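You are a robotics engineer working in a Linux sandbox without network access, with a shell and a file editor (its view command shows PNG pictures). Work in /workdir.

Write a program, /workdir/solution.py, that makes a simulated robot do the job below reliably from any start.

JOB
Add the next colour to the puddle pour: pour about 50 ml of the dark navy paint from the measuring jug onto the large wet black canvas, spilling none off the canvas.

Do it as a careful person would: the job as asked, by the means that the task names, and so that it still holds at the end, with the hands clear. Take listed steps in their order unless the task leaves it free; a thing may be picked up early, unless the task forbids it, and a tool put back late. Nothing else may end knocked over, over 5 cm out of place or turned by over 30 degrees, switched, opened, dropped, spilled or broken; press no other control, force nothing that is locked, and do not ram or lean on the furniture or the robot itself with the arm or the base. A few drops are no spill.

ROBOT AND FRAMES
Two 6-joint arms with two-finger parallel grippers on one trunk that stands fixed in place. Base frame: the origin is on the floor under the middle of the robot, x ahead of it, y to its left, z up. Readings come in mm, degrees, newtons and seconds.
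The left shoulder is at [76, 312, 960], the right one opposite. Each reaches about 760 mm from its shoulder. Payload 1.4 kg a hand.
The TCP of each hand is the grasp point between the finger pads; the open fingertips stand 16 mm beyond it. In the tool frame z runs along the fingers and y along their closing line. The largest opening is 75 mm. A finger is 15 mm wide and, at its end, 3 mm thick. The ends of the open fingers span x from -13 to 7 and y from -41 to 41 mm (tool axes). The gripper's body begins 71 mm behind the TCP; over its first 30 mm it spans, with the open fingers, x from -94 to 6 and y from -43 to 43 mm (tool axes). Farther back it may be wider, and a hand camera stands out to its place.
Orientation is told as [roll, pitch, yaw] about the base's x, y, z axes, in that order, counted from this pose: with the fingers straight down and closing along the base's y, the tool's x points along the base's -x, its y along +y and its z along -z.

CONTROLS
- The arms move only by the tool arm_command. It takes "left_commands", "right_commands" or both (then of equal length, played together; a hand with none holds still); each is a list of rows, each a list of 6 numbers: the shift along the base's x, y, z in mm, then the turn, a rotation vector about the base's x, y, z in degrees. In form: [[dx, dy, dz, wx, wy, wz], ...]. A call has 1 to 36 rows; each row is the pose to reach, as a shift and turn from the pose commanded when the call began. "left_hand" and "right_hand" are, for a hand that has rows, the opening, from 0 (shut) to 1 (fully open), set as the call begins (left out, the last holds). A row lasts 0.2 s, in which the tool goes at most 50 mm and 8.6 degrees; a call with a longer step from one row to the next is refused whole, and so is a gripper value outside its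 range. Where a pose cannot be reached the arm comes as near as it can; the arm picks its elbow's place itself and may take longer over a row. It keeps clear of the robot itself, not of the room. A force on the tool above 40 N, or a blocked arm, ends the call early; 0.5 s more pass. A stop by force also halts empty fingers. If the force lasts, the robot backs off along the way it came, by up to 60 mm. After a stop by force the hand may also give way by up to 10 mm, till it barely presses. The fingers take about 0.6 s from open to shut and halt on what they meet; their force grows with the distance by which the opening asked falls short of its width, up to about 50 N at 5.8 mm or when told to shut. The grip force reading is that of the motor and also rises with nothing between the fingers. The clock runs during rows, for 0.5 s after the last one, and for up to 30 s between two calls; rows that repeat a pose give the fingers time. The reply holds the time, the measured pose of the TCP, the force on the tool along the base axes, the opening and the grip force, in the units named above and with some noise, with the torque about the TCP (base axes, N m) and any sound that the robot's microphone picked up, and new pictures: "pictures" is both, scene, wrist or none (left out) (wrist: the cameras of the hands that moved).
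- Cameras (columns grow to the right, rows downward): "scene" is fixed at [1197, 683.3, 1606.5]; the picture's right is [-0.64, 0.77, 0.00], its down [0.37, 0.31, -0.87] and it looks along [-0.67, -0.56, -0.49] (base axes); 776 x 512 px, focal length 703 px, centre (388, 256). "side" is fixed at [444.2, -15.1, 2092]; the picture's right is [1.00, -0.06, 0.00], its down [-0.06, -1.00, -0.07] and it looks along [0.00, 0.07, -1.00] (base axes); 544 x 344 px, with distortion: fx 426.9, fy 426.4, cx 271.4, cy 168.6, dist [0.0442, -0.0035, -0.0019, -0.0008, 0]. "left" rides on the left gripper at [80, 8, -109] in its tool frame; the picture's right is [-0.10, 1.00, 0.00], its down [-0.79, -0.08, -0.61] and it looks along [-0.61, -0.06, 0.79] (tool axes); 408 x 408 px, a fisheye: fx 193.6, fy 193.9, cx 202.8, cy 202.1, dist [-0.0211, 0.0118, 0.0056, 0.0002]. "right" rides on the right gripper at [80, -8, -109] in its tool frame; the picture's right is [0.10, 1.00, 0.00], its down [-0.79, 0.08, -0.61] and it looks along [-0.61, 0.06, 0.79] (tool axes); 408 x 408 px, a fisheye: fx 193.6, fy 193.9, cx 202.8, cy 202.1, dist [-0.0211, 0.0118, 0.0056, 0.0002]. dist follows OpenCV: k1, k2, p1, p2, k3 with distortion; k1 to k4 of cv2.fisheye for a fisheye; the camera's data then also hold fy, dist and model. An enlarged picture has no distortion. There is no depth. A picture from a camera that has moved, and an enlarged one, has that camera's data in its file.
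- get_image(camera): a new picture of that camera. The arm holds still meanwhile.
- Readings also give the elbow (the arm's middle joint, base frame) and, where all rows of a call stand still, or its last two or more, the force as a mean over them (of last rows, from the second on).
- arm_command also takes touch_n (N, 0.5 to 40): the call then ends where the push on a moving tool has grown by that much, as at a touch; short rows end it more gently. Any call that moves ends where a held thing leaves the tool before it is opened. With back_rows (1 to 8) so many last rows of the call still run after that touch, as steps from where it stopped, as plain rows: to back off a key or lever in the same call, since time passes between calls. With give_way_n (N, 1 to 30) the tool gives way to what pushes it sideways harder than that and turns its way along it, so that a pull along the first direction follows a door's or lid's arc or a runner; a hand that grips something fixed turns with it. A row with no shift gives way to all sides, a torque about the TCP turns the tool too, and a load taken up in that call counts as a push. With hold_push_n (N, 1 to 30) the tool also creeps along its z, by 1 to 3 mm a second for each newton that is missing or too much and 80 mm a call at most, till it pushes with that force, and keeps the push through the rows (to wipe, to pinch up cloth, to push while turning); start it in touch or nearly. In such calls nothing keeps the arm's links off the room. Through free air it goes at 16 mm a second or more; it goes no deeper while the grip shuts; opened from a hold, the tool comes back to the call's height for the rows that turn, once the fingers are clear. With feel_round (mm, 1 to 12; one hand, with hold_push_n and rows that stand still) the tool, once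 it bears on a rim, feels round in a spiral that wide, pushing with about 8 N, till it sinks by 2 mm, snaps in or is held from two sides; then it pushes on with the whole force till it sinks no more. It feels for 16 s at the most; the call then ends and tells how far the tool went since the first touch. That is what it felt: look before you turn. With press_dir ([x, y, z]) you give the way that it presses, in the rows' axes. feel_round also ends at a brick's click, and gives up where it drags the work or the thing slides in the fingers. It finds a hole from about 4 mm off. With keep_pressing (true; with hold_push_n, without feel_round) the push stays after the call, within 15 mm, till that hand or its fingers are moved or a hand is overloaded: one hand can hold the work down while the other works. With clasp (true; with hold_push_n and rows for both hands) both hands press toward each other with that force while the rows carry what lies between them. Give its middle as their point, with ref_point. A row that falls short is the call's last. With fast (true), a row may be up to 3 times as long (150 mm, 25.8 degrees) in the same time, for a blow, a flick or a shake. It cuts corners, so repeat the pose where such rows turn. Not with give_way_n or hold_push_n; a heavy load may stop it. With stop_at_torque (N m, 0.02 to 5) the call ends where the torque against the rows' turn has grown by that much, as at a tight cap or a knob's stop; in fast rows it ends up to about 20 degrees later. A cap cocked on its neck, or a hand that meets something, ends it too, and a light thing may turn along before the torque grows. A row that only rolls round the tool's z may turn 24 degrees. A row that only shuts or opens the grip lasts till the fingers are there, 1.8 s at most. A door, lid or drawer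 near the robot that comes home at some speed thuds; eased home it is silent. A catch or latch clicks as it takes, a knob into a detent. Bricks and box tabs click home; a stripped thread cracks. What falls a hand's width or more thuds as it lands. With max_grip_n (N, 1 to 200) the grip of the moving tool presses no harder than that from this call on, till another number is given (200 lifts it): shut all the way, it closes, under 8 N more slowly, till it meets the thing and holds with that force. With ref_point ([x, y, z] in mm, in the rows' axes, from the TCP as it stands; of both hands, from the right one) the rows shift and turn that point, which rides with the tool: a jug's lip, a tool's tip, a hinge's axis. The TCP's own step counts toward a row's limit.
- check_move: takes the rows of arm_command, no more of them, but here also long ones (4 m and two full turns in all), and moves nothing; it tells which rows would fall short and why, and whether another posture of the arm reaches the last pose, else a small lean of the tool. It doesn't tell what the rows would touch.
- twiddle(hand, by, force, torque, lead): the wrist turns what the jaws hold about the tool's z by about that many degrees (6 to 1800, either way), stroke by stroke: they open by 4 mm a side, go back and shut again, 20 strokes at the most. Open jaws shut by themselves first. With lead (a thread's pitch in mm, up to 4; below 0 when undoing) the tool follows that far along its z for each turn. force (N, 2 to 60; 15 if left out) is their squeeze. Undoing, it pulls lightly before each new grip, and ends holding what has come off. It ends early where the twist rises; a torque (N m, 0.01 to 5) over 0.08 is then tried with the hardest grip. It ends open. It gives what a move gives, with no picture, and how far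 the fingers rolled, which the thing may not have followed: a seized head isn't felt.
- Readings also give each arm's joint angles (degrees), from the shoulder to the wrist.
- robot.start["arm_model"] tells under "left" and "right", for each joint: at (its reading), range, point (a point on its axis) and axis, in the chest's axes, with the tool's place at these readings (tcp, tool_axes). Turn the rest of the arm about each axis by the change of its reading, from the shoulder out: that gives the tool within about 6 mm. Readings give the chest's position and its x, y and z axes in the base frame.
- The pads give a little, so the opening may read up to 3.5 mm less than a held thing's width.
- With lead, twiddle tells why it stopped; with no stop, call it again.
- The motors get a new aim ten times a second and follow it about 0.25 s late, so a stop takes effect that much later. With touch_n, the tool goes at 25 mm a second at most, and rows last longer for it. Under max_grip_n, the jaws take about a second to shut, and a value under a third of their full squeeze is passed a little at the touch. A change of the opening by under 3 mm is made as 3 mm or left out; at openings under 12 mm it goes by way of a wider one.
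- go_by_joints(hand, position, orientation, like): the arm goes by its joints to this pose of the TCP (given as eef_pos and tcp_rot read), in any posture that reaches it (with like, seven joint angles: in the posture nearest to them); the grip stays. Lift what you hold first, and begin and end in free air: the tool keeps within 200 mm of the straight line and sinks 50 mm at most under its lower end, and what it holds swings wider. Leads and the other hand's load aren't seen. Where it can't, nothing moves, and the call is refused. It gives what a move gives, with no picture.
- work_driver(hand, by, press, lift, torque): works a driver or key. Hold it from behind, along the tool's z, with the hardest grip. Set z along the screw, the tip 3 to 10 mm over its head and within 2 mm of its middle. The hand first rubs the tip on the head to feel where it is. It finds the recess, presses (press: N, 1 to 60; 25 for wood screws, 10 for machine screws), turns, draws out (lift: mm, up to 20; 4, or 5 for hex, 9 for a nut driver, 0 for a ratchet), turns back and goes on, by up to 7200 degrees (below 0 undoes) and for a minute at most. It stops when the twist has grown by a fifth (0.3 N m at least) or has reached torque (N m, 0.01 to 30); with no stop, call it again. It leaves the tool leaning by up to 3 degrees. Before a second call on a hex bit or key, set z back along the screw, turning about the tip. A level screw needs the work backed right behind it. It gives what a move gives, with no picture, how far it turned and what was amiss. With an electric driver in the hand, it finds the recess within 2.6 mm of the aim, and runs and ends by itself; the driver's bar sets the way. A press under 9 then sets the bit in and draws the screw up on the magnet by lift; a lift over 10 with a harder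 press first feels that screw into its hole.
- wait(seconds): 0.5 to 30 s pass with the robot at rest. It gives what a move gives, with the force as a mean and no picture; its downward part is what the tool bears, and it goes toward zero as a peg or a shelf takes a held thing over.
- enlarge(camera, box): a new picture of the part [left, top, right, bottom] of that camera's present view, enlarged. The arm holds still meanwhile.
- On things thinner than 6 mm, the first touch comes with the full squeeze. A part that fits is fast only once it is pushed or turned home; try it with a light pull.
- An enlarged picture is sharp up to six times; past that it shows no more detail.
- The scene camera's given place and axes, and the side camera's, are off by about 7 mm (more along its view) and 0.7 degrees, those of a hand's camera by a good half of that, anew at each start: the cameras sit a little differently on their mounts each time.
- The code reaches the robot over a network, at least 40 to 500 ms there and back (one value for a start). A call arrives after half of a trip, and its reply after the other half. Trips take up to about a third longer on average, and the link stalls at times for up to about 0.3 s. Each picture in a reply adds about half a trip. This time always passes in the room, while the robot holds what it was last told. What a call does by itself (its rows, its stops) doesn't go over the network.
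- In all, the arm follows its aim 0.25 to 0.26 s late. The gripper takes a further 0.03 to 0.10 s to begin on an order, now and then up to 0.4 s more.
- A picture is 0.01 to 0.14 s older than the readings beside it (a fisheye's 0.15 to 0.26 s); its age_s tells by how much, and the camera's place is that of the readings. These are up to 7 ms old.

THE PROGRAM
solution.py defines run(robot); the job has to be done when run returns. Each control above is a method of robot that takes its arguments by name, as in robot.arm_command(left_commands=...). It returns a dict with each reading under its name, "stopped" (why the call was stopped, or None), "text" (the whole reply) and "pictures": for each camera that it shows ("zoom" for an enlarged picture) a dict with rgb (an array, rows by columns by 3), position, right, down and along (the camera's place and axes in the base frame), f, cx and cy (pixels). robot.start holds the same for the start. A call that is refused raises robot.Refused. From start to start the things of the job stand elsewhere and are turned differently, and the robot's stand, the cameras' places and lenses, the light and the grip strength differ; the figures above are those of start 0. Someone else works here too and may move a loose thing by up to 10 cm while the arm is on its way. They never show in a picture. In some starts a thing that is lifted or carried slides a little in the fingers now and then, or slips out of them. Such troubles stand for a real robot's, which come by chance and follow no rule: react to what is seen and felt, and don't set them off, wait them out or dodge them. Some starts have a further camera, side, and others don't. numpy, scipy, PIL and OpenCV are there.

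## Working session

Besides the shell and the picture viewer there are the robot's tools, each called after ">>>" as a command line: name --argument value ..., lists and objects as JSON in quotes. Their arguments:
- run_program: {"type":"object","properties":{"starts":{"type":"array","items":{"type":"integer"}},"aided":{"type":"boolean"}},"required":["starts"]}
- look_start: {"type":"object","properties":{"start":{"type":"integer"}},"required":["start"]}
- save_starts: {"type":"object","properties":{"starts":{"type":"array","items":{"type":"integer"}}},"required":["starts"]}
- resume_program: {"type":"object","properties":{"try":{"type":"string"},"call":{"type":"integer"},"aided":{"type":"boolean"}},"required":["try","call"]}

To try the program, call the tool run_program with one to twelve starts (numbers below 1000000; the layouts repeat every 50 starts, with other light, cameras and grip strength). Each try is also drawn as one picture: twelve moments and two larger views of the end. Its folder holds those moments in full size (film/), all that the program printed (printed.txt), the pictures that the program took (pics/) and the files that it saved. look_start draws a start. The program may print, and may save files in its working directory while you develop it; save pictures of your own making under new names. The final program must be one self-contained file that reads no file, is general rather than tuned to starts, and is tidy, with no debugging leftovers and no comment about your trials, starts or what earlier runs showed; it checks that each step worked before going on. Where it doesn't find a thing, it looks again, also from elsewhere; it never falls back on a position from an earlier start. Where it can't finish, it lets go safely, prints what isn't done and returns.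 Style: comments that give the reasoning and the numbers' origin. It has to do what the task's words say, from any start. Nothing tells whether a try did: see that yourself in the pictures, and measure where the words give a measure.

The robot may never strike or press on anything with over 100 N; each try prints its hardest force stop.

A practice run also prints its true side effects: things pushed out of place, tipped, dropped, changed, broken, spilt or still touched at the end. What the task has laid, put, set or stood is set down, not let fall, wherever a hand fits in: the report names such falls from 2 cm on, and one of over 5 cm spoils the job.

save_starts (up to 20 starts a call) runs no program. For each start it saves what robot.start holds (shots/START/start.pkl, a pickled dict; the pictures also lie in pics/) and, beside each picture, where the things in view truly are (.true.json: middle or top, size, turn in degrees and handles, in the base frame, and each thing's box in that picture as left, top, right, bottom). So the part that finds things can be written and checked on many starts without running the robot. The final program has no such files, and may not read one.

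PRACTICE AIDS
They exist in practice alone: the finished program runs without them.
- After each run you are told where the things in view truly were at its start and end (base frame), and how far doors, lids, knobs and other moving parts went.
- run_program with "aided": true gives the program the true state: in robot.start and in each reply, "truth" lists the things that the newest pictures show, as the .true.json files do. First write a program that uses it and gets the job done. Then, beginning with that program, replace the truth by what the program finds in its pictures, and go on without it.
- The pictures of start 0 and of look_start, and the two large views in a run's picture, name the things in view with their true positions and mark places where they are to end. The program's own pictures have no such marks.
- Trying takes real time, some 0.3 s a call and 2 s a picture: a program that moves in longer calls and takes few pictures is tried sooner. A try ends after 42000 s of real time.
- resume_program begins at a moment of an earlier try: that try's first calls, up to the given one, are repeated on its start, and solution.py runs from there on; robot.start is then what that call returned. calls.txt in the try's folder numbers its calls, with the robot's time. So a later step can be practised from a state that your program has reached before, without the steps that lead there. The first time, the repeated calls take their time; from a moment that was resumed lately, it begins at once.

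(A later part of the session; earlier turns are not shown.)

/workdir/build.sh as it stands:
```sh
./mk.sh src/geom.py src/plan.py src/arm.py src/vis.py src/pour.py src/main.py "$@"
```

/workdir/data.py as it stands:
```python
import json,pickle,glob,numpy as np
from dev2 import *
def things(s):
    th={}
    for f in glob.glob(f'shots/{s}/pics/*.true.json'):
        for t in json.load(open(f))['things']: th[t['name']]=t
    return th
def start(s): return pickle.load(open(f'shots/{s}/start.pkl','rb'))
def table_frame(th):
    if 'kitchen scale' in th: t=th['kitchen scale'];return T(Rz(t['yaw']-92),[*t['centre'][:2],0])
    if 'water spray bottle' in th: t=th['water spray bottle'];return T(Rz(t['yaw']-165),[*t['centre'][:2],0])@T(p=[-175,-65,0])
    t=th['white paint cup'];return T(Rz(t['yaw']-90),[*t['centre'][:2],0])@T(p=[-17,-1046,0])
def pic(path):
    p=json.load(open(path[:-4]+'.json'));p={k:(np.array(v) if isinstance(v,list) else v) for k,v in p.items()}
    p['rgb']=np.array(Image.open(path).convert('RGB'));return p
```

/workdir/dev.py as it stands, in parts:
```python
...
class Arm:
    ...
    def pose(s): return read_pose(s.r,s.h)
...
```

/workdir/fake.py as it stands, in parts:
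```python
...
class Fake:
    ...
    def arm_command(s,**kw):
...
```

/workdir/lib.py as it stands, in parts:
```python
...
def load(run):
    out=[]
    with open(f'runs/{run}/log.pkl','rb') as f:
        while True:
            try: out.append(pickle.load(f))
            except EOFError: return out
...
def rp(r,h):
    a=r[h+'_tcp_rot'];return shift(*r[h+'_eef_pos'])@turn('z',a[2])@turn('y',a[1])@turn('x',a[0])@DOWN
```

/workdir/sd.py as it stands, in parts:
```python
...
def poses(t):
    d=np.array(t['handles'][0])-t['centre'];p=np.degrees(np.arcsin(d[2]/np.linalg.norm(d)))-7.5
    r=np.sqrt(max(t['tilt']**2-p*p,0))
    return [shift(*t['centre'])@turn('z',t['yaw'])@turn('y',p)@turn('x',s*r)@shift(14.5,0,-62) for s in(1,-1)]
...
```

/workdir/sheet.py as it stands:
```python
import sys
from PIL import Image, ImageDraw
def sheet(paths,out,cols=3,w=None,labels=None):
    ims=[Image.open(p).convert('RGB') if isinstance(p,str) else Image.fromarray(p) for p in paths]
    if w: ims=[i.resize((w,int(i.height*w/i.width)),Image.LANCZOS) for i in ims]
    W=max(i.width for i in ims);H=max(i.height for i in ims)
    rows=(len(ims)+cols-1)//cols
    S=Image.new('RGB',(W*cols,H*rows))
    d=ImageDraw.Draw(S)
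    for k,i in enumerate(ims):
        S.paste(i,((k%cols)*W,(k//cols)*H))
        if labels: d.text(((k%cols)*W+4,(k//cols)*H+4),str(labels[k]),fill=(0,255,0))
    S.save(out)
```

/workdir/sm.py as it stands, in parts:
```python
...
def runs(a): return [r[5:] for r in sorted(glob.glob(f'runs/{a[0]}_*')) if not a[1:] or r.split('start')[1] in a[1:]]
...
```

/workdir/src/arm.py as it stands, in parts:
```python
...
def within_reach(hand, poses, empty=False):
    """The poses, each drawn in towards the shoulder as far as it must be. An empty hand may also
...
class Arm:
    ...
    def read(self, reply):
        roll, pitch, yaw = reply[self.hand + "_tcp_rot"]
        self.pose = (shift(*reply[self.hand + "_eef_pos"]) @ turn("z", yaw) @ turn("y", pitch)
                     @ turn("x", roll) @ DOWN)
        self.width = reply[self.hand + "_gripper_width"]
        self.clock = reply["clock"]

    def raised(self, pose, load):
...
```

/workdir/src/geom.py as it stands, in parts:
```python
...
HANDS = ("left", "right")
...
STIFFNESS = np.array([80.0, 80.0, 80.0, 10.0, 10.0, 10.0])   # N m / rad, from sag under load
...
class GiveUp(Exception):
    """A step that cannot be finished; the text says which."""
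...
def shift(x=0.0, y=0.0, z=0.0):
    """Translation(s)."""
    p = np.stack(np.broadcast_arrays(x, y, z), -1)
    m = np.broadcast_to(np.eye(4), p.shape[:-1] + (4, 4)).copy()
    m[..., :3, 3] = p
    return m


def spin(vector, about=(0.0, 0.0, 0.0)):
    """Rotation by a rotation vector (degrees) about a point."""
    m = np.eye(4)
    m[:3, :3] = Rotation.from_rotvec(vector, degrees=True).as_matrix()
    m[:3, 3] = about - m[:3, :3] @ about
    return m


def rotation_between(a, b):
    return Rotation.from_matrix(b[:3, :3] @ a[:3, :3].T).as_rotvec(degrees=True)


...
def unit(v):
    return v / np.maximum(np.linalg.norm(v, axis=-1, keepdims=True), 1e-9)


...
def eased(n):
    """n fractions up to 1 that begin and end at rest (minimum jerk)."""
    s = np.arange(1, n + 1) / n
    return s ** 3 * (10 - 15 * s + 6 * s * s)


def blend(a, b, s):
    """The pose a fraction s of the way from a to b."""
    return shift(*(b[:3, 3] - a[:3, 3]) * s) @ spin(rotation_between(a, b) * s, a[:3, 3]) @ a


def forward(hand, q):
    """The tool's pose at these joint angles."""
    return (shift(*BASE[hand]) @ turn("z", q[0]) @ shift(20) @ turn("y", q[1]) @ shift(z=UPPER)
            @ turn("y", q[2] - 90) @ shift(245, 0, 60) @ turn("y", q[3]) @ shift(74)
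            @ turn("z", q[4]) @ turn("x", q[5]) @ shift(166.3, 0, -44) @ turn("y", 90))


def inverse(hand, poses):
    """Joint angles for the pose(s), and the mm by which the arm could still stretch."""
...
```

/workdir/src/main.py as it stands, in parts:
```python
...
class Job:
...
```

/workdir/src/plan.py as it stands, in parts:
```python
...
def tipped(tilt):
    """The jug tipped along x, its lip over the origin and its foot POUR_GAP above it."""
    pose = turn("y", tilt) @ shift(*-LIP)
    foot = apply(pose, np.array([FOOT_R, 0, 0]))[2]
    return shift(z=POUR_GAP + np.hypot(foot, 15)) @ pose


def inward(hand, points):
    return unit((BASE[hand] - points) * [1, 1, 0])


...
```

```bash
cd /workdir && python - <<'E'
from lib import *
L=load('026_start87')
for i,e in enumerate(L):
    if e['name']=='arm_command' and 'left_commands' in e['kw'] and i>55:
        r=e['r'];P=rp(r,'left');A=e['arms']['left']['aim']
        q=np.delete(r['left_joint angles'],2)
        print(i,e['stack'][1],'t%.1f'%r['clock'],P[:3,3].round(),(P-A)[:3,3].round(),rotation_between(A,P).round(1),q,(inverse('left',P)[0]-inverse('left',A)[0]).round(1),r['left_contact_force'],r['left_grip_force'])
E
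```

```text
56 line t84.7 [ 483. -156. 1093.] [-2.  0.  8.] [-0.8 -0.2  0.5] [48.3 34.3 58.6 19.5 96.2  7.8] [-0.2 -0.7 -0.2  0.2  0.5 -0.6] [0.1, -0.6, 1.8] 0.1
57 lift t87.1 [ 485. -157. 1024.] [ 0. -0. -1.] [0.2 0.2 0.2] [48.1 34.5 73.2  5.8 95.9  7.3] [-0.1  0.3 -0.6  0.6  0.3 -0.1] [2.2, -3.9, 1.2] 0.0
58 hold t89.3 [ 484. -158. 1024.] [-1. -1. -1.] [0.2 0.3 0. ] [48.2 34.5 73.4  5.5 95.8  7.3] [-0.1  0.3 -0.5  0.5  0.1 -0.1] [2.4, -3.4, 1.1] 55.3
59 lift t92.1 [ 486. -158. 1055.] [ 1. -2. -1.] [-0.5 -0.4  0.1] [48.1 34.2 67.4 10.9 95.8  7.2] [-0.1  0.2  0.4 -1.2  0.1 -0.1] [1.3, -2.7, -3.5] 54.9
60 carry t100.2 [ 661.  460. 1131.] [ 1. -1. 13.] [ 0.3 -2.  -0.2] [ -8.9  43.4  34.4  36.4 117.5  17.6] [-0.1 -0.6 -0.6 -0.9 -0.1  0. ] [-8.9, -1.6, -8.8] 55.3
65 tip t113.8 [ 726.  470. 1170.] [-3.  1. 11.] [-0.1 -1.4 -0. ] [ -4.6  54.3  35.2  -9.7 127.9 -24.3] [ 0.2 -0.7 -0.2 -0.3 -0.2 -0.3] [-3.1, 0.2, -4.1] 55.0
72 hold t116.7 [ 726.  470. 1170.] [-3.  1. 11.] [-0.1 -1.4 -0.1] [ -4.5  54.4  35.2  -9.7 127.9 -24.3] [ 0.2 -0.8 -0.1 -0.3 -0.3 -0.3] [-3.8, 0.5, -4.8] 55.7
77 tip t118.8 [ 728.  470. 1164.] [-2.  2.  5.] [-0.2 -0.9 -0. ] [ -4.5  54.6  36.4 -11.4 127.9 -25.2] [ 0.2 -0.6  0.5 -0.6 -0.2 -0.3] [-16.6, -2.0, -9.9] 55.0
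80 tip t120.2 [ 728.  469. 1172.] [-3.  1. 12.] [-0.1 -1.7 -0. ] [ -4.4  54.7  35.7 -12.2 127.9 -26. ] [ 0.2 -0.5 -0.7 -0.3 -0.1 -0.3] [-12.4, 0.1, -7.5] 55.3
83 tip t121.8 [ 729.  468. 1173.] [-3.  1. 13.] [-0.1 -1.7 -0. ] [ -4.3  55.4  34.7 -12.6 127.9 -26.9] [ 0.1 -0.7 -0.5 -0.2 -0.1 -0.4] [-18.6, -1.9, -8.7] 55.0
86 tip t123.2 [ 729.  468. 1174.] [-4.  1. 14.] [-0.3 -1.5  0.1] [ -4.2  55.6  34.3 -12.8 127.9 -27.5] [ 0.1 -0.8 -1.   0.6  0.  -0.6] [-2.5, -0.4, -4.2] 54.9
89 tip t124.7 [ 730.  467. 1176.] [-4.  1. 16.] [-0.2 -1.7  0. ] [ -4.1  55.8  34.3 -14.  127.9 -28.5] [ 0.1 -0.7 -1.3  0.6  0.  -0.4] [-0.6, 0.1, -3.5] 55.3
92 tip t126.2 [ 732.  467. 1174.] [-3.  1. 14.] [ 0.  -1.9 -0.1] [ -4.1  56.5  34.5 -15.8 127.6 -29.5] [ 0.1 -0.4 -1.1 -0.3 -0.2 -0.2] [8.4, 1.4, -1.2] 55.0
95 tip t127.7 [ 731.  466. 1173.] [-4.  1. 13.] [-0.3 -1.3  0.1] [ -4.   56.2  35.2 -16.2 127.6 -30.1] [ 0.1 -0.9 -0.4  0.4  0.  -0.5] [-8.8, -0.7, -5.9] 54.6
98 tip t129.3 [ 734.  466. 1172.] [-2.  1. 11.] [-0.1 -1.4 -0.2] [ -4.   57.   34.7 -17.4 127.2 -31.2] [ 0.2 -0.4 -0.9  0.2 -0.4 -0.4] [14.4, 1.3, -0.5] 54.9
101 tip t130.8 [ 734.  465. 1171.] [-3.  1. 11.] [-0.2 -0.7 -0.2] [ -3.9  56.9  35.4 -18.  127.2 -32. ] [ 0.2 -0.8 -0.6  0.9 -0.3 -0.4] [-8.4, 0.0, -5.6] 55.5
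104 tip t132.2 [ 734.  464. 1173.] [-3.  1. 12.] [-0.  -1.2 -0.1] [ -3.8  57.3  35.1 -19.3 127.2 -33. ] [ 0.1 -0.7 -0.6  0.3 -0.2 -0.2] [-14.2, 0.1, -5.8] 55.2
107 tip t133.8 [ 737.  463. 1166.] [-2.  1.  6.] [ 0.  -0.6 -0.2] [ -3.7  57.7  36.2 -20.9 127.  -33.9] [ 0.1 -0.7  0.4 -0.3 -0.3 -0.1] [-16.6, -0.9, -8.5] 55.0
110 tip t135.3 [ 737.  463. 1169.] [-3.  1.  9.] [-0.2 -0.9 -0.1] [ -3.6  57.8  36.  -21.7 127.  -34.5] [ 0.1 -0.9  0.2 -0.  -0.2 -0.4] [-18.5, -0.1, -9.1] 54.5
113 tip t136.8 [ 738.  462. 1170.] [-2.  1. 10.] [-0.1 -1.2 -0.3] [ -3.6  58.3  35.6 -22.8 126.6 -35.4] [ 0.2 -0.8  0.  -0.2 -0.4 -0.3] [6.0, 0.0, -2.6] 54.7
116 tip t138.4 [ 737.  462. 1173.] [-4.  1. 13.] [-0.1 -1.4 -0.2] [ -3.5  58.3  35.7 -23.7 126.5 -36.2] [ 0.2 -1.1  0.1 -0.2 -0.3 -0.3] [13.1, 1.7, -0.2] 55.2
119 tip t140.0 [ 737.  461. 1171.] [-4.  1. 11.] [ 0.  -1.1 -0. ] [ -3.4  58.3  36.6 -25.2 126.6 -37.3] [ 0.2 -1.5  1.2 -0.7 -0.2 -0.1] [-3.0, -0.9, -4.9] 55.0
122 tip t141.5 [ 738.  461. 1171.] [-4.  1. 11.] [-0.  -1.1  0. ] [ -3.4  58.7  36.5 -26.  126.3 -38.1] [ 0.2 -1.4  1.  -0.5 -0.1 -0.2] [-6.4, 0.3, -4.7] 54.5
125 tip t143.0 [ 738.  460. 1174.] [-5.  1. 14.] [-0.1 -1.8  0.1] [ -3.3  59.   36.1 -27.3 126.3 -38.9] [ 0.1 -1.4  0.5 -0.9  0.1 -0.2] [-17.2, 0.4, -7.9] 55.1
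128 tip t144.5 [ 738.  460. 1175.] [-5.  2. 15.] [-0.2 -1.4  0.3] [ -3.2  59.3  35.7 -27.3 126.3 -39.5] [ 0.2 -0.9 -0.7  0.5  0.2 -0.3] [3.8, 0.7, -0.9] 55.2
131 tip t146.1 [ 740.  457. 1172.] [-4.  1. 13.] [ 0.3 -1.3 -0.1] [ -3.1  59.6  36.6 -29.5 125.7 -40.9] [ 0.1 -1.2  0.5 -0.8 -0.3  0.2] [-18.9, -0.9, -6.9] 55.0
134 tip t147.6 [ 740.  457. 1173.] [-5.  1. 13.] [-0.  -1.4 -0.2] [ -3.1  59.7  36.4 -29.5 125.6 -40.9] [ 0.2 -1.6  1.  -0.7 -0.3 -0.3] [-10.7, -0.2, -7.0] 55.3
145 tip t151.2 [ 740.  457. 1174.] [-4.  1. 15.] [ 0.3 -1.4 -0.1] [ -3.1  60.   36.1 -30.1 125.4 -41.7] [ 0.2 -1.2  0.1 -0.3 -0.4  0.1] [5.7, 1.0, -1.1] 54.8
168 tip t157.7 [ 741.  457. 1173.] [-5.  1. 14.] [-0.1 -1.3 -0.2] [ -3.   59.9  36.3 -30.2 125.4 -41.7] [ 0.2 -1.8  1.1 -0.3 -0.3 -0.4] [-11.2, -0.1, -5.6] 54.9
171 tip t159.2 [ 741.  456. 1175.] [-5.  2. 16.] [ 0.2 -1.4 -0.1] [ -3.   60.2  36.1 -31.  125.2 -42.5] [ 0.2 -1.5  0.4 -0.3 -0.4 -0. ] [-6.3, 0.1, -3.4] 55.2
174 tip t160.7 [ 741.  456. 1175.] [-5.  2. 16.] [-0.2 -1.4 -0.1] [ -3.   60.2  36.2 -31.2 125.2 -42.6] [ 0.2 -1.4  0.   0.3 -0.2 -0.4] [-11.4, -0.4, -5.2] 55.0
177 tip t162.2 [ 742.  455. 1174.] [-4.  2. 15.] [ 0.1 -1.8 -0. ] [ -2.9  61.   35.7 -32.4 125.1 -43.4] [ 0.2 -1.  -0.  -0.7 -0.2 -0.1] [-19.0, -0.9, -6.4] 55.0
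180 tip t163.7 [ 742.  456. 1173.] [-4.  2. 14.] [ 0.1 -1.6  0.1] [ -2.9  61.2  35.7 -32.7 125.1 -43.9] [ 0.2 -0.8 -0.5 -0.2 -0.1 -0. ] [-11.2, -1.0, -6.2] 54.8
197 tip t169.6 [ 747.  461. 1118.] [  9.  -3. -42.] [-0.   6.5 -0.5] [ -3.4  60.4  36.3 -16.3 127.1 -33.7] [-0.2  2.3  0.5  3.5 -0.4  0.4] [2.3, -0.6, -1.3] 55.4
198 tip t171.8 [ 742.  461. 1177.] [ 4. -2. 17.] [ 0.3 -2.  -0.2] [ -3.4  62.7  24.5 -15.3 127.2 -33.5] [ -0.2   4.9 -11.7   4.7  -0.    0.2] [-10.9, -0.7, -4.4] 54.7
199 tip t173.0 [ 754.  462. 1115.] [94.  0. -3.] [44.1 -1.9 -2.6] [ -3.4  65.4  27.1 -12.3 127.4 -33.6] [ -5.6  21.4  -7.7 -49.7   9.7  51.2] [14.3, 0.2, 0.5] 54.4
200 tip t181.0 [ 657.  461. 1163.] [-2. -1. 45.] [ 1.9 -5.3  2.9] [ -8.   46.6  23.3  41.2 121.7  18.4] [ -1.    2.7 -11.7   3.8   4.1  -0.7] [-9.3, -2.2, -7.9] 54.7
201 tip t182.8 [ 657.  460. 1146.] [-2. -2. 27.] [ 0.6 -2.9  3.1] [ -8.1  47.1  24.4  42.5 121.5  19.4] [ -1.    3.6 -11.3   5.7   3.8  -1.8] [-23.9, -3.5, -19.2] 55.2
203 carry t196.8 [ 484. -161. 1091.] [-0. -4. 32.] [-3.9 -1.4  3.3] [49.1 33.3 63.2 13.3 99.1 10.2] [-1.  -0.8 -3.1  0.4  3.4 -3. ] [5.9, -5.8, -1.0] 54.9
204 line t199.7 [ 483. -161. 1057.] [-1. -5. 33.] [-3.9 -1.5  3.2] [49.2 32.6 72.1  4.9 99.2 10.2] [-1.1 -1.5 -2.1  0.1  3.4 -3. ] [4.4, -6.2, -3.2] 54.7
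205 hold t201.7 [ 475. -149. 1023.] [-10.   8.   0.] [1.8 1.8 3. ] [49.1 32.7 74.5  8.6 99.2  8.9] [-1.1 -1.5  0.2  4.   3.6 -1.8] [3.2, -3.3, 0.1] 54.5
206 hold t202.9 [ 471. -147. 1040.] [-4.  2. 17.] [-1.7 -0.3  3.1] [ 50.   31.2  74.    9.7 102.5  11.5] [-0.9 -1.5 -0.5  1.1  3.2 -2.5] [0.6, 0.3, -2.0] 0.5
207 hold t204.3 [ 470. -148. 1043.] [-4.  1. 20.] [-2.  -0.6  3.1] [ 50.1  30.9  74.    9.6 102.5  11.5] [-1.  -1.8 -0.4  0.7  3.3 -2.5] [2.6, -3.1, -0.4] 0.1
208 lift t206.5 [ 469. -148. 1145.] [-6.  0. 35.] [-3.3 -1.6  2.9] [ 50.2  35.4  44.6  32.9 102.5  11.5] [-1.1 -0.6 -4.7  2.2  3.2 -2.6] [-6.1, 8.9, -5.6] 0.0
209 swing t214.1 [ 207.  356. 1149.] [-6. -0. 29.] [ 0.4 -2.7  2.9] [-18.7 -42.4  97.9  76.9  92.7   3.3] [-1.4  1.1 -7.3  3.5  2.8 -3.3] [0.1, 0.6, -0.4] 0.0
```

```bash
cd /workdir && cat > sg.py <<'E'
# sag (sent - measured) at the stop of each pour, and the largest per run
from sm import *
for a in sys.argv[1:]:
  for run in runs([a]):
    L=load(run);S={};o=[];mx=(0,0);last=None
    for i,e in enumerate(L):
        if e['name']=='start': S={h:rp(e['r'],h) for h in HANDS}
        if e['name']!='arm_command': continue
        h='left' if 'left_commands' in e['kw'] else 'right';r=e['r'];row=np.array(e['kw'][h+'_commands'][-1])
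        S[h]=shift(*row[:3])@spin(row[3:],S[h][:3,3])@S[h];P=rp(r,h)
        d=np.linalg.norm((S[h]-P)[:3,3]);ang=np.linalg.norm(rotation_between(P,S[h]))
        if 'dose' in e['stack'] and 'tip' in e['stack'] and len(e['kw'][h+'_commands'])>2: o.append('stop before %.0f/%.1f after %.0f/%.1f el %.0f'%(*last,d,ang,inverse(h,S[h])[0][2]))
        if r['stopped']:
            o.append('!!'+r['stopped'][28:60]);S[h]=P
            if 'left the tool' not in r['stopped']: break
        elif d>mx[0]: mx=(d,ang,e['stack'][1])
        last=(d,ang)
    print(run,'max %.0f/%.1f %s'%mx,*o)
E
python sg.py 024 026
```

```text
024_start2 max 61/10.9 tip stop before 47/8.9 after 48/8.7 el 51
024_start27 max 76/11.7 tip stop before 73/11.4 after 72/10.7 el 34
024_start29 max 55/9.1 lift stop before 47/8.9 after 51/8.0 el 34
024_start33 max 90/13.8 tip stop before 85/13.4 after 60/9.9 el 73
024_start42 max 76/11.4 tip !!: the held thing left the tool;  stop before 50/9.2 after 76/11.4 el 34
024_start48 max 46/7.5 lift !!: the force on the tool passed i
024_start7 max 86/13.3 tip stop before 81/12.9 after 64/10.2 el 63
024_start8 max 62/9.0 tip stop before 43/7.8 after 62/9.0 el 34
026_start50 max 76/12.0 tip stop before 67/10.6 after 49/8.6 el 66
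026_start51 max 43/8.7 lift !!d): the held thing left the tool
026_start53 max 75/11.5 tip !!): the held thing left the tool; !!: the held thing left the tool;  !!): the held thing left the tool; stop before 46/8.8 after 75/11.5 el 34
026_start54 max 50/9.2 tip !!: the held thing left the tool;  stop before 37/7.4 after 45/8.0 el 44
026_start56 max 66/10.5 tip stop before 38/8.0 after 66/10.5 el 34
026_start68 max 64/10.1 tip stop before 46/8.6 after 64/10.1 el 35
026_start71 max 84/13.5 tip !!): the held thing left the tool; stop before 79/12.5 after 54/9.1 el 73
026_start82 max 63/10.0 tip stop before 54/10.1 after 63/10.0 el 34
026_start87 max 59/10.0 tip stop before 51/8.9 after 108/17.1 el 34 !!: the arm was blocked; the comma
026_start94 max 79/11.4 tip stop before 58/10.0 after 79/11.4 el 34
```

```bash
cd /workdir && grep -l -i blocked runs/*/calls.txt runs/*/printed.txt 2>/dev/null; tail -25 runs/026_start87/calls.txt | cut -c1-200; cat > sg2.py <<'E'
from sm import *
for a in sys.argv[1:]:
  for run in runs([a]):
    L=load(run);S={};o=[];last=None
    for i,e in enumerate(L):
        if e['name']=='start': S={h:rp(e['r'],h) for h in HANDS}
        if e['name']!='arm_command': continue
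        h='left' if 'left_commands' in e['kw'] else 'right';r=e['r'];row=np.array(e['kw'][h+'_commands'][-1])
        S0=S[h];S[h]=shift(*row[:3])@spin(row[3:],S[h][:3,3])@S[h];P=rp(r,h)
        q=inverse(h,P)[0];dq=q-inverse(h,S[h])[0]
        if 'dose' in e['stack'] and 'tip' in e['stack'] and len(e['kw'][h+'_commands'])>2: print(run[4:],'before',last[1:],'after',dq[1:],'cmd move',(inverse(h,S[h])[0]-inverse(h,S0)[0])[1:],'dz %.0f'%(P[2,3]-lz),r['stopped'] and 'STOP' or '')
        if r['stopped']:
            S[h]=P
            if 'left the tool' not in r['stopped']: break
        last=dq;lz=P[2,3]
E
python sg2.py 024 026
```

```text
runs/008_start2/printed.txt
112 161.0 s enlarge
113 162.2 s arm_command
114 162.6 s enlarge
115 163.7 s arm_command
116 164.0 s enlarge
117 164.5 s enlarge
118 165.0 s enlarge
119 165.5 s enlarge
120 166.0 s enlarge
121 166.5 s enlarge
122 167.0 s enlarge
123 167.4 s enlarge
124 169.6 s arm_command
125 171.8 s arm_command
126 173.0 s arm_command
127 181.0 s arm_command
128 182.8 s arm_command
129 189.0 s arm_command
130 196.8 s arm_command
131 199.7 s arm_command
132 201.7 s arm_command
133 202.9 s arm_command
134 204.3 s arm_command
135 206.5 s arm_command
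136 214.1 s arm_command
start2 before [ 2.6  0.9  5.3 -0.3 -0.1] after [ 2.2  2.3  3.6 -0.2 -0.8] cmd move [  0.3 -10.2  23.3   0.2  16.9] dz 1 
start27 before [ 2.7  1.6  7.3 -1.7  0.7] after [ 2.8  2.3  5.3 -0.3 -0.5] cmd move [-1.2 -5.7 15.  -2.9 10.3] dz 4 
start29 before [ 1.2  1.3  6.4  1.6 -0.5] after [2.9 0.1 4.6 0.3 0.7] cmd move [  0.1  -8.7  17.6   1.6 -11.8] dz 0 
start33 before [ 3.4  1.1  8.9 -0.1  0.1] after [1.1 2.5 6.4 0.1 0.8] cmd move [  2.7 -11.7  16.7  -0.8  -4.8] dz 24 
start42 before [2.  0.6 6.3 1.7 0.1] after [4.3 0.7 5.7 0.4 1. ] cmd move [ -4.4   0.2  13.7   1.8 -12.2] dz -24 
start7 before [ 3.5  1.3  8.2  0.  -0.3] after [1.5 3.2 5.2 0.3 0.6] cmd move [  1.7 -11.1  17.7  -0.7  -8.3] dz 18 
start8 before [ 1.5  0.8  5.4  2.1 -0.4] after [3.6 0.3 4.9 0.8 0.3] cmd move [ -2.6  -3.5  15.1   3.1 -11.9] dz -15 
start50 before [ 3.   1.   6.5 -0.2  0. ] after [1.  2.3 4.9 0.1 0.8] cmd move [  2.2 -11.5  17.9  -1.5  -8.1] dz 18 
start53 before [2.  0.2 6.2 1.5 0.3] after [3.5 2.4 5.  0.2 0.8] cmd move [ -3.   -2.7  15.6   1.7 -12.7] dz -28 
start54 before [ 2.   0.4  5.   0.9 -0. ] after [2.2 2.  3.  0.5 1. ] cmd move [  0.2 -10.6  24.8   0.6 -17.2] dz -5 
start56 before [1.1 1.4 5.3 0.8 0.2] after [3.8 1.3 4.6 0.5 0.9] cmd move [ -4.5  -0.4  16.7   0.5 -14.9] dz -27 
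start68 before [ 1.7  1.1  5.9 -0.7  0.3] after [ 3.8  0.9  5.2 -0.1 -0.3] cmd move [-4.7  0.3 15.3 -0.6 14.1] dz -18 
start71 before [ 3.5  1.   8.  -0.5 -0.2] after [1.2 2.2 5.5 0.3 0.7] cmd move [  2.2 -11.4  17.5  -1.3  -6.4] dz 24 
start82 before [ 2.4  0.9  6.7 -1.6  0.1] after [ 3.4  1.6  4.3 -0.4 -1. ] cmd move [-1.2 -6.8 19.7 -1.6 14.3] dz -7 
start87 before [ 1.6  1.2  6.1  1.4 -0.2] after [4.7 2.2 9.9 0.5 0.5] cmd move [ -4.1   0.   12.4   2.8 -10.9] dz -55 STOP
start94 before [ 2.   1.5  6.5  1.4 -0.2] after [3.6 2.4 5.2 0.5 0.4] cmd move [ -2.2  -3.9  14.8   1.9 -11.5] dz -19 
```

```bash
cd /workdir && grep -i -B6 -A2 blocked runs/008_start2/printed.txt | cut -c1-260 | head -30; cat > sg3.py <<'E'
from sm import *
for a in sys.argv[1:]:
  for run in runs([a]):
    L=load(run);S={};o=[];last=None;t0=0
    for i,e in enumerate(L):
        if e['name']=='start': S={h:rp(e['r'],h) for h in HANDS}
        if e['name']!='arm_command': continue
        h='left' if 'left_commands' in e['kw'] else 'right';r=e['r'];row=np.array(e['kw'][h+'_commands'][-1])
        S0=S[h];S[h]=shift(*row[:3])@spin(row[3:],S[h][:3,3])@S[h];P=rp(r,h)
        if 'dose' in e['stack'] and 'tip' in e['stack'] and len(e['kw'][h+'_commands'])>2:
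            m=(P-P0)[:3,3]
            print(run[4:],'cmd',row[:3],'meas',m,'progress %.0f of %.0f'%(m@unit(row[:3]),np.linalg.norm(row[:3])),'lag %.0f -> %.0f'%(np.linalg.norm((S0-P0)[:3,3]),np.linalg.norm((S[h]-P)[:3,3])),r['stopped'] and 'STOP' or '')
        if r['stopped']:
            S[h]=P
            if 'left the tool' not in r['stopped']: break
        P0=P
E
python sg3.py 024 026
```

```text
right_joint angles: [-55.8, 34.1, 0.0, 62.5, 41.3, 70.5, -24.0]
right_elbow: [154.0, -439.1, 1179.1]
right joints allow a turn about the tool's z of: [150.0, -90.0]
chest position: [-0.1, 0.2, 959.9]
chest axes: [[1.0, 0.0, 0.0001], [0.0, 1.0, -0.0001], [-0.0001, 0.0001, 1.0]]
stops so far: 1
stopped in row 36 (right hand): the arm was blocked; the commanded pose is now the measured one
 t 93.4 p [ 399.9 -730.5 1007.6] err [-332.82 -902.24 -367.53] [-50.04 -16.41  11.88] F [0.5, -0.9, 4.1] [0.72, 0.12, 0.1] w 5.5 52.6 q [-55.8  34.1  62.5  41.3  19.5 -24. ]
 t 95.2 p [ 398.1 -740.6 1009.2] err [-334.62 -912.34 -365.93] [-53.41 -15.02  12.84] F [-1.6, 1.9, 0.9] [0.12, -0.06, 0.0] w 33.6 0.0 q [-55.7  34.1  62.8  39.4  17.3 -26. ]
start2 cmd [ 8.6 -9.9  2.5] meas [ 4.  -8.6  1. ] progress 9 of 13 lag 47 -> 48 
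start27 cmd [10.3 -8.7  3.2] meas [ 3.7 -1.4  3.8] progress 5 of 14 lag 73 -> 72 
start29 cmd [ 4.7 13.7  3.6] meas [7.2 5.8 0. ] progress 8 of 15 lag 47 -> 51 
start33 cmd [14.3  5.9 -0.3] meas [ 2.4  1.9 23.6] progress 2 of 15 lag 85 -> 60 
start42 cmd [-6.6 11.1  1. ] meas [ -0.4   4.  -23.7] progress 2 of 13 lag 50 -> 76 
start7 cmd [-2.9 14.6  1.7] meas [-6.   4.9 18.3] progress 8 of 15 lag 81 -> 64 
start8 cmd [ 1.  13.6  3.2] meas [  6.4   5.4 -15.2] progress 2 of 14 lag 43 -> 62 
start50 cmd [10.9  9.4  0.6] meas [ 1.3  4.9 17.9] progress 5 of 14 lag 67 -> 49 
start53 cmd [-4.  12.2  1.8] meas [  1.3   5.5 -27.7] progress 1 of 13 lag 46 -> 75 
start54 cmd [ 3.  13.4  2.9] meas [ 2.4  8.4 -5.2] progress 7 of 14 lag 37 -> 45 
start56 cmd [-10.5  10.7  -0.3] meas [ -5.    4.3 -27.2] progress 7 of 15 lag 38 -> 66 
start68 cmd [ -7.  -13.1  -0.1] meas [ -4.9  -7.6 -18.4] progress 9 of 15 lag 46 -> 64 
start71 cmd [-1.  15.3  0.3] meas [-2.1  4.2 24.5] progress 5 of 15 lag 79 -> 54 
start82 cmd [ -5.7 -10.4   0.7] meas [-1.  -4.9 -7.3] progress 4 of 12 lag 54 -> 63 
start87 cmd [-5.2 11.1  1.4] meas [  4.8   5.1 -54.9] progress -4 of 12 lag 51 -> 108 STOP
start94 cmd [-1.  12.3  1.9] meas [  2.1   5.9 -18.9] progress 3 of 12 lag 58 -> 79 
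```

```bash
cd /workdir && cat > sg4.py <<'E'
from sm import *
def cmd_of(h,P,F,T):
    q=inverse(h,P)[0];P0=forward(h,q);J=[]
    for d in np.eye(6)*0.01:
        P1=forward(h,q+d);J.append(np.r_[(P1-P0)[:3,3]/1000,np.radians(rotation_between(P0,P1))]/np.radians(0.01))
    return forward(h,q-np.degrees(np.array(J)@np.r_[F,T]/STIFFNESS))
E={0:[],1:[]};E2=[]
for a in sys.argv[1:]:
  for run in runs([a]):
    L=load(run);S={};ok={h:True for h in HANDS};n=0
    for i,e in enumerate(L):
        if e['name']=='start': S={h:rp(e['r'],h) for h in HANDS}
        if e['name']!='arm_command': continue
        h='left' if 'left_commands' in e['kw'] else 'right';r=e['r'];row=np.array(e['kw'][h+'_commands'][-1])
        S[h]=shift(*row[:3])@spin(row[3:],S[h][:3,3])@S[h];P=rp(r,h)
        C=cmd_of(h,P,r[h+'_contact_force'],r[h+'_ft_torque'])
        if r['stopped']:
            print(run,i,r['stopped'][:60],'est-meas',(C-P)[:3,3]);S[h]=P;ok[h]=False;n=3
        elif ok[h]:
            E[int(e['arms'][h]['load']>0)].append(np.r_[(C-S[h])[:3,3],rotation_between(S[h],C)])
        elif n: n-=1;print('    later est-sent',(C-S[h])[:3,3])
for k in E: print(k,len(E[k]),np.mean(E[k],0),np.std(E[k],0),np.abs(E[k]).max(0))
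E
python sg4.py 024 026
```

```text
024_start42 82 stopped in row 8 (left hand): the held thing left the tool;  est-meas [-1.5 -0.2 -6.4]
    later est-sent [ 5.  -2.8 16.7]
    later est-sent [17.6 -3.1 50.1]
    later est-sent [-8.   7.4 -3.8]
024_start48 77 stopped in row 8 (left hand): the force on the tool passed i est-meas [-0.   4.1 -9.9]
    later est-sent [-16.6  28.8 -54.1]
    later est-sent [ -4.4   9.2 -19.4]
    later est-sent [ -3.1 -16.6  27.3]
026_start51 33 stopped in row 19 (right hand): the held thing left the tool est-meas [10.3 10.9 25.9]
    later est-sent [ 7.7  5.1 23. ]
    later est-sent [-14.  -12.  -36.2]
    later est-sent [ 0.5 -7.8  6.2]
026_start53 71 stopped in row 10 (left hand): the held thing left the tool; est-meas [-2.1 -2.9 10.9]
    later est-sent [ 0.1  3.7 -0.7]
    later est-sent [ 2.5 -4.5  1.6]
    later est-sent [-5.7 10.1 -1.6]
026_start53 95 stopped in row 8 (left hand): the held thing left the tool;  est-meas [ 2.6  3.4 -0.9]
    later est-sent [ 7.7 -7.9 30.9]
    later est-sent [ 9.7 -2.9 19.8]
    later est-sent [-1.7  7.8  1. ]
026_start53 119 stopped in row 10 (left hand): the held thing left the tool; est-meas [ 2.8  4.2 -2.7]
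    later est-sent [3.2 6.6 2.4]
    later est-sent [16.2 -9.1 77.5]
    later est-sent [-2.9  9.8  1.9]
026_start54 60 stopped in row 7 (left hand): the held thing left the tool;  est-meas [-1.8  4.2 -6.6]
    later est-sent [5.9 0.3 8.7]
    later est-sent [ 6.7 -6.9 11.6]
    later est-sent [-2.6  6.1  1.2]
026_start71 33 stopped in row 15 (left hand): the held thing left the tool; est-meas [1.  0.8 4.8]
    later est-sent [ 4.  -1.7 12.9]
    later est-sent [ 8.2  3.6 33.6]
    later est-sent [ 6.9 -0.9  5. ]
026_start87 197 stopped in row 3 (left hand): the arm was blocked; the comma est-meas [-9.9 11.4 18.9]
026_start87 198 stopped in row 5 (left hand): the arm was blocked; the comma est-meas [ 13.2 -27.7  25.6]
026_start87 199 stopped in row 1 (left hand): the force on the tool passed i est-meas [-34.1  35.5  18.1]
    later est-sent [ 8.  -8.8 81.1]
    later est-sent [ -5.1 -36.8 216.1]
    later est-sent [-15.5  10.7 -24.9]
0 587 [ 1.4 -0.1  5.8 -0.1 -1.1 -0. ] [17.9 12.4 25.3  4.3  6.7  0.9] [67.8 61.2 84.1 17.4 24.6  3.9]
1 506 [-0.2 -2.4 -5.5 -0.2  0.9 -0.7] [16.3 20.2 29.8  4.   6.4  5.4] [ 60.2  70.5 102.7  24.3  22.4  16.1]
```

```bash
cd /workdir
cat > src/xb.py <<'E'
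def _xdose(self, arm, spot, gauge):
    h = arm.hand
    def raw(poses):
        rows = [arm.raised(p, arm.load) for p in within_reach(h, poses)]
        P0, S0, t0 = arm.pose, arm.sent, arm.clock
        r = self.robot.arm_command(**{h + '_commands': [np.r_[(p - S0)[:3, 3], rotation_between(S0, p)].tolist() for p in rows]})
        arm.read(r); arm.sent = rows[-1]; arm.aim = poses[-1]
        s = 'cmd %s meas %s lag %.0f->%.0f dt %.2f %s' % ((rows[-1] - S0)[:3, 3], (arm.pose - P0)[:3, 3], np.linalg.norm((S0 - P0)[:3, 3]), np.linalg.norm((arm.sent - arm.pose)[:3, 3]), arm.clock - t0, (r['stopped'] or '')[:55])
        if r['stopped']:
            P1 = arm.pose
            r = self.robot.arm_command(**{h + '_commands': [[0.0] * 6] * 3}); arm.read(r)
            s += ' | settle %s %s' % ((arm.pose - P1)[:3, 3], (r['stopped'] or '')[:55])
            arm.sent = arm.raised(arm.pose, arm.load); arm.aim = arm.pose
        return s
    def P(t, z=0): return shift(z=25 + z) @ shift(*25 * inward(h, spot[:3, 3])) @ spot @ tipped(t) @ arm.grip
    def prep():
        for goal, n in (P(40, 25), 10), (P(42), 8), (P(47), 6):
            s = raw([blend(arm.aim, goal, k) for k in eased(n)])
            if 'stopped' in s: print('   prep', s)
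    for name, back, rise, rows in [('back', 9, 0, 3), ('back+15', 9, 15, 3), ('back+30', 9, 30, 3), ('back+45', 9, 45, 3), ('back14+30', 14, 30, 4), ('back slow', 9, 0, 8),
                                   ('up12', 0, 12, 3), ('up22', 0, 22, 3), ('up32', 0, 32, 3), ('up45', 0, 45, 3), ('back+5', 9, 5, 3), ('back14', 14, 0, 4)]:
        prep(); print(name, raw([P(47 - back * k, rise * k) for k in eased(rows)]))
    prep(); self.tilt = 47.0
    raise GiveUp('experiment')
Job.dose = _xdose
_level = lambda *a: None
E
./build.sh src/devlog.py src/xb.py
```

```text
(no output)
```

>>> run_program --starts '[87,94]' --aided true

```text
start 87: the program ran to its end; ended at 151 s after 56 calls; force stops 0; side effects: none; picture: runs/027_start87/film.png
truly, at the start (base frame, mm): measuring jug middle [465.0, -246.0, 962.0], turned -112.0 degrees; large wet canvas middle [751.0, 303.0, 925.0], turned 0.0 degrees; kitchen scale middle [475.0, -450.0, 909.0], turned 92.0 degrees; pouring medium jug middle [435.0, -675.0, 1007.0], turned 90.0 degrees; water spray bottle middle [650.0, -385.0, 1012.0], turned 165.0 degrees; white paint cup middle [492.0, 596.0, 948.0], turned 90.0 degrees; pouring medium pump middle [458.0, -675.0, 1145.0], slid to -0.0 (shut 0.0, open 22.0); water spray bottle trigger middle [680.0, -393.0, 1080.0], turned to -0.0 degrees (shut 0.0, open 20.0)
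truly, at the end (base frame, mm): measuring jug middle [472.0, -191.0, 962.0], turned 180.0 degrees; large wet canvas middle [751.0, 303.0, 925.0], turned 0.0 degrees; kitchen scale middle [475.0, -450.0, 909.0], turned 92.0 degrees; white paint cup middle [492.0, 596.0, 948.0], turned 90.0 degrees; pouring medium pump middle [458.0, -675.0, 1145.0], slid to -0.0 (shut 0.0, open 22.0); pouring medium jug middle [435.0, -675.0, 1007.0], turned 90.0 degrees
truly, parts that move: pouring medium pump slides from 0 (shut) to 22 (open) mm: -0 at the start, -0 to -0 on the way, -0 at the end; water spray bottle trigger turns from 0 (shut) to 20 (open) degrees: -0 at the start, -0 to -0 on the way, -0 at the end; kitchen scale tare button slides from 0 (shut) to 2 (open) mm: -0 at the start, -0 to -0 on the way, -0 at the end; torch gas knob turns from 0 (shut) to 90 (open) degrees: 0 at the start, 0 to 0 on the way, 0 at the end; torch igniter button slides from 0 (shut) to 6 (open) mm: -0 at the start, -0 to -0 on the way, -0 at the end; rag box flap turns from 0 (shut) to 88 (open) degrees: 0 at the start, 0 to 0 on the way, 0 at the end
   prep cmd [-2.2 -6.4  0.1] meas [ 16.6  -3.6 -74.4] lag 49->126 dt 2.50 stopped in row 6 (left hand): the arm was blocked; the  | settle [ 0.   0.1 -0.2] 
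Not done: row 1 steps farther than a row can; nothing moved. About 0 of 50 ml are poured.

start 94: the program ran to its end; ended at 234 s after 102 calls; force stops 0; side effects: none; picture: runs/027_start94/film.png
truly, at the start (base frame, mm): measuring jug middle [538.0, -251.0, 962.0], turned -72.0 degrees; large wet canvas middle [751.0, 192.0, 925.0], turned 8.0 degrees; kitchen scale middle [525.0, -450.0, 909.0], turned 92.0 degrees; kitchen scale tare button middle [609.0, -392.0, 919.0], slid to -0.0 (shut 0.0, open 2.0); white paint cup middle [542.0, 596.0, 948.0], turned 90.0 degrees; water spray bottle middle [700.0, -385.0, 1012.0], turned 165.0 degrees; pouring medium jug middle [485.0, -675.0, 1007.0], turned 90.0 degrees
truly, at the end (base frame, mm): measuring jug middle [504.0, -195.0, 962.0], turned -157.0 degrees; large wet canvas middle [751.0, 192.0, 925.0], turned 8.0 degrees; kitchen scale middle [525.0, -450.0, 909.0], turned 92.0 degrees; pouring medium pump middle [508.0, -675.0, 1145.0], slid to -0.0 (shut 0.0, open 22.0); pouring medium jug middle [485.0, -675.0, 1007.0], turned 90.0 degrees; kitchen scale tare button middle [609.0, -392.0, 919.0], slid to -0.0 (shut 0.0, open 2.0); white paint cup middle [542.0, 596.0, 948.0], turned 90.0 degrees
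truly, parts that move: kitchen scale tare button slides from 0 (shut) to 2 (open) mm: -0 at the start, -0 to -0 on the way, -0 at the end; pouring medium pump slides from 0 (shut) to 22 (open) mm: -0 at the start, -0 to -0 on the way, -0 at the end; water spray bottle trigger turns from 0 (shut) to 20 (open) degrees: -0 at the start, -0 to -0 on the way, -0 at the end; torch gas knob turns from 0 (shut) to 90 (open) degrees: 0 at the start, 0 to 0 on the way, 0 at the end; rag box flap turns from 0 (shut) to 88 (open) degrees: 0 at the start, 0 to 0 on the way, 0 at the end
back cmd [-3.4  9.6 -1.6] meas [-6.1  4.4  2.6] lag 72->68 dt 1.30 
back+15 cmd [-12.    8.9  12.5] meas [-11.3   3.1   2.3] lag 72->82 dt 1.20 
back+30 cmd [-21.6   8.   26.5] meas [-20.5   2.9  23.9] lag 69->72 dt 1.30 
back+45 cmd [-32.2   7.   40.5] meas [-28.9   2.3  38. ] lag 70->74 dt 1.20 
back14+30 cmd [-30.7  11.1  23.4] meas [-31.4   5.7  17.4] lag 66->72 dt 1.50 
back slow cmd [-3.4  9.6 -1.6] meas [ -3.5   5.8 -10.8] lag 66->75 dt 2.20 
up12 cmd [-0.9  0.1 11.8] meas [-2.6 -0.4 22.4] lag 71->61 dt 1.20 
up22 cmd [-4.5 -0.1 21.4] meas [-4.4 -1.4 28.8] lag 70->63 dt 1.20 
up32 cmd [-9.9 -0.5 30.8] meas [-6.7 -0.3 30.3] lag 71->72 dt 1.20 
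up45 cmd [-17.5  -1.1  43. ] meas [-11.   -2.5  33.3] lag 70->81 dt 1.20 
back+5 cmd [-6.6  9.3  3.1] meas [ -5.3   4.8 -12.5] lag 65->81 dt 1.30 
back14 cmd [-10.6  13.1  -4.6] meas [-13.5   9.8 -14. ] lag 70->79 dt 1.40 
Not done: experiment. About 0 of 50 ml are poured.
```

```bash
cd /workdir && cat > sg5.py <<'E'
from sm import *
R=[]
for a in sys.argv[1:]:
  for run in runs([a]):
    try: L=load(run)
    except Exception: continue
    S={};P0={};ok={h:True for h in HANDS}
    for i,e in enumerate(L):
        if e['name']=='start': S={h:rp(e['r'],h) for h in HANDS};P0=dict(S)
        if e['name']!='arm_command': continue
        h='left' if 'left_commands' in e['kw'] else 'right';r=e['r'];row=np.array(e['kw'][h+'_commands'][-1])
        S0=S[h];S[h]=shift(*row[:3])@spin(row[3:],S[h][:3,3])@S[h];P=rp(r,h);m=(P-P0[h])[:3,3]
        l0,l1=np.linalg.norm((S0-P0[h])[:3,3]),np.linalg.norm((S[h]-P)[:3,3])
        if ok[h]: R.append((run,i,'/'.join(e['stack'][1:3]),len(e['kw'][h+'_commands']),np.linalg.norm(row[:3]),np.linalg.norm(m),m@unit(row[:3]),l0,l1,np.linalg.norm(m-row[:3]),np.linalg.norm(r[h+'_contact_force']),(r['stopped'] or '')[28:55]))
        if r['stopped']: ok[h]=False
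        P0[h]=P
pickle.dump(R,open('v/R.pkl','wb'))
def pr(x): print('%s %d %s n%d cmd %.0f moved %.0f prog %.0f lag %.0f->%.0f short %.1f F %.0f %s'%x)
for x in sorted([x for x in R if 'lift' not in x[2] and 'put' not in x[2] and 'left the' not in x[-1]],key=lambda x:-(x[8]-x[7]))[:14]: pr(x)
print()
for x in sorted([x for x in R if 'lift' in x[2] and not x[-1] and x[8]-x[7]>25],key=lambda x:x[6])[:8]: pr(x)
print()
for x in sorted([x for x in R if not x[-1] and x[8]-x[7]>12],key=lambda x:x[6])[:8]: pr(x)
E
python sg5.py 020 021 022 023 024 025 026 027
```

```text
027_start87 66 prep/_xdose n6 cmd 7 moved 76 prog -3 lag 49->126 short 76.9 F 3 : the arm was blocked; the 
026_start87 197 tip/dose n3 cmd 12 moved 55 prog -4 lag 51->108 short 57.5 F 3 : the arm was blocked; the 
024_start33 89 tip/pour n26 cmd 96 moved 82 prog 69 lag 37->87 short 51.9 F 9 
021_start0 118 tip/pour n26 cmd 81 moved 70 prog 54 lag 49->97 short 52.6 F 11 
021_start0 68 tip/pour n26 cmd 86 moved 77 prog 64 lag 50->94 short 49.6 F 10 
024_start7 85 tip/pour n26 cmd 95 moved 90 prog 78 lag 40->83 short 47.7 F 11 
026_start50 95 tip/pour n26 cmd 90 moved 82 prog 72 lag 36->75 short 42.5 F 5 
021_start7 67 tip/pour n26 cmd 81 moved 81 prog 71 lag 39->72 short 40.4 F 10 
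027_start87 64 prep/_xdose n10 cmd 54 moved 26 prog 26 lag 47->75 short 28.7 F 15 
026_start56 189 tip/dose n3 cmd 15 moved 28 prog 7 lag 38->66 short 28.2 F 8 
027_start94 67 prep/_xdose n10 cmd 55 moved 29 prog 28 lag 54->78 short 26.2 F 15 
026_start94 290 tip/dose n3 cmd 12 moved 20 prog 3 lag 58->79 short 22.0 F 12 
021_start29 234 tip/dose n4 cmd 17 moved 19 prog 3 lag 45->65 short 23.3 F 11 
024_start8 317 tip/dose n3 cmd 14 moved 17 prog 2 lag 43->62 short 20.9 F 15 

023_start19 200 lift/lift n10 cmd 86 moved 19 prog 15 lag 3->69 short 72.2 F 9 
023_start19 122 lift/lift n10 cmd 91 moved 19 prog 15 lag 9->69 short 76.3 F 8 
021_start0 111 lift/lift n10 cmd 74 moved 19 prog 18 lag 9->47 short 56.3 F 8 
023_start19 96 lift/lift n10 cmd 69 moved 21 prog 19 lag 3->48 short 50.6 F 11 
024_start27 25 lift/lift n10 cmd 78 moved 20 prog 20 lag 5->54 short 58.6 F 7 
022_start7 32 lift/lift n10 cmd 91 moved 22 prog 20 lag 11->61 short 70.9 F 9 
023_start19 45 lift/lift n10 cmd 76 moved 21 prog 21 lag 6->51 short 56.2 F 8 
021_start7 32 lift/lift n10 cmd 61 moved 23 prog 21 lag 3->43 short 41.8 F 12 

027_start94 105 prep/_xdose n6 cmd 6 moved 17 prog -1 lag 52->70 short 19.0 F 18 
027_start94 97 prep/_xdose n6 cmd 6 moved 14 prog -0 lag 56->70 short 15.4 F 8 
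027_start94 101 prep/_xdose n6 cmd 6 moved 16 prog 1 lag 55->71 short 16.8 F 11 
027_start94 85 prep/_xdose n6 cmd 6 moved 14 prog 1 lag 52->66 short 14.8 F 5 
027_start94 77 prep/_xdose n6 cmd 6 moved 16 prog 2 lag 53->69 short 16.6 F 6 
027_start94 81 prep/_xdose n6 cmd 6 moved 15 prog 2 lag 55->70 short 15.6 F 7 
023_start0 71 hold/put n6 cmd 48 moved 2 prog 2 lag 2->45 short 45.9 F 9 
024_start8 317 tip/dose n3 cmd 14 moved 17 prog 2 lag 43->62 short 20.9 F 15 
```

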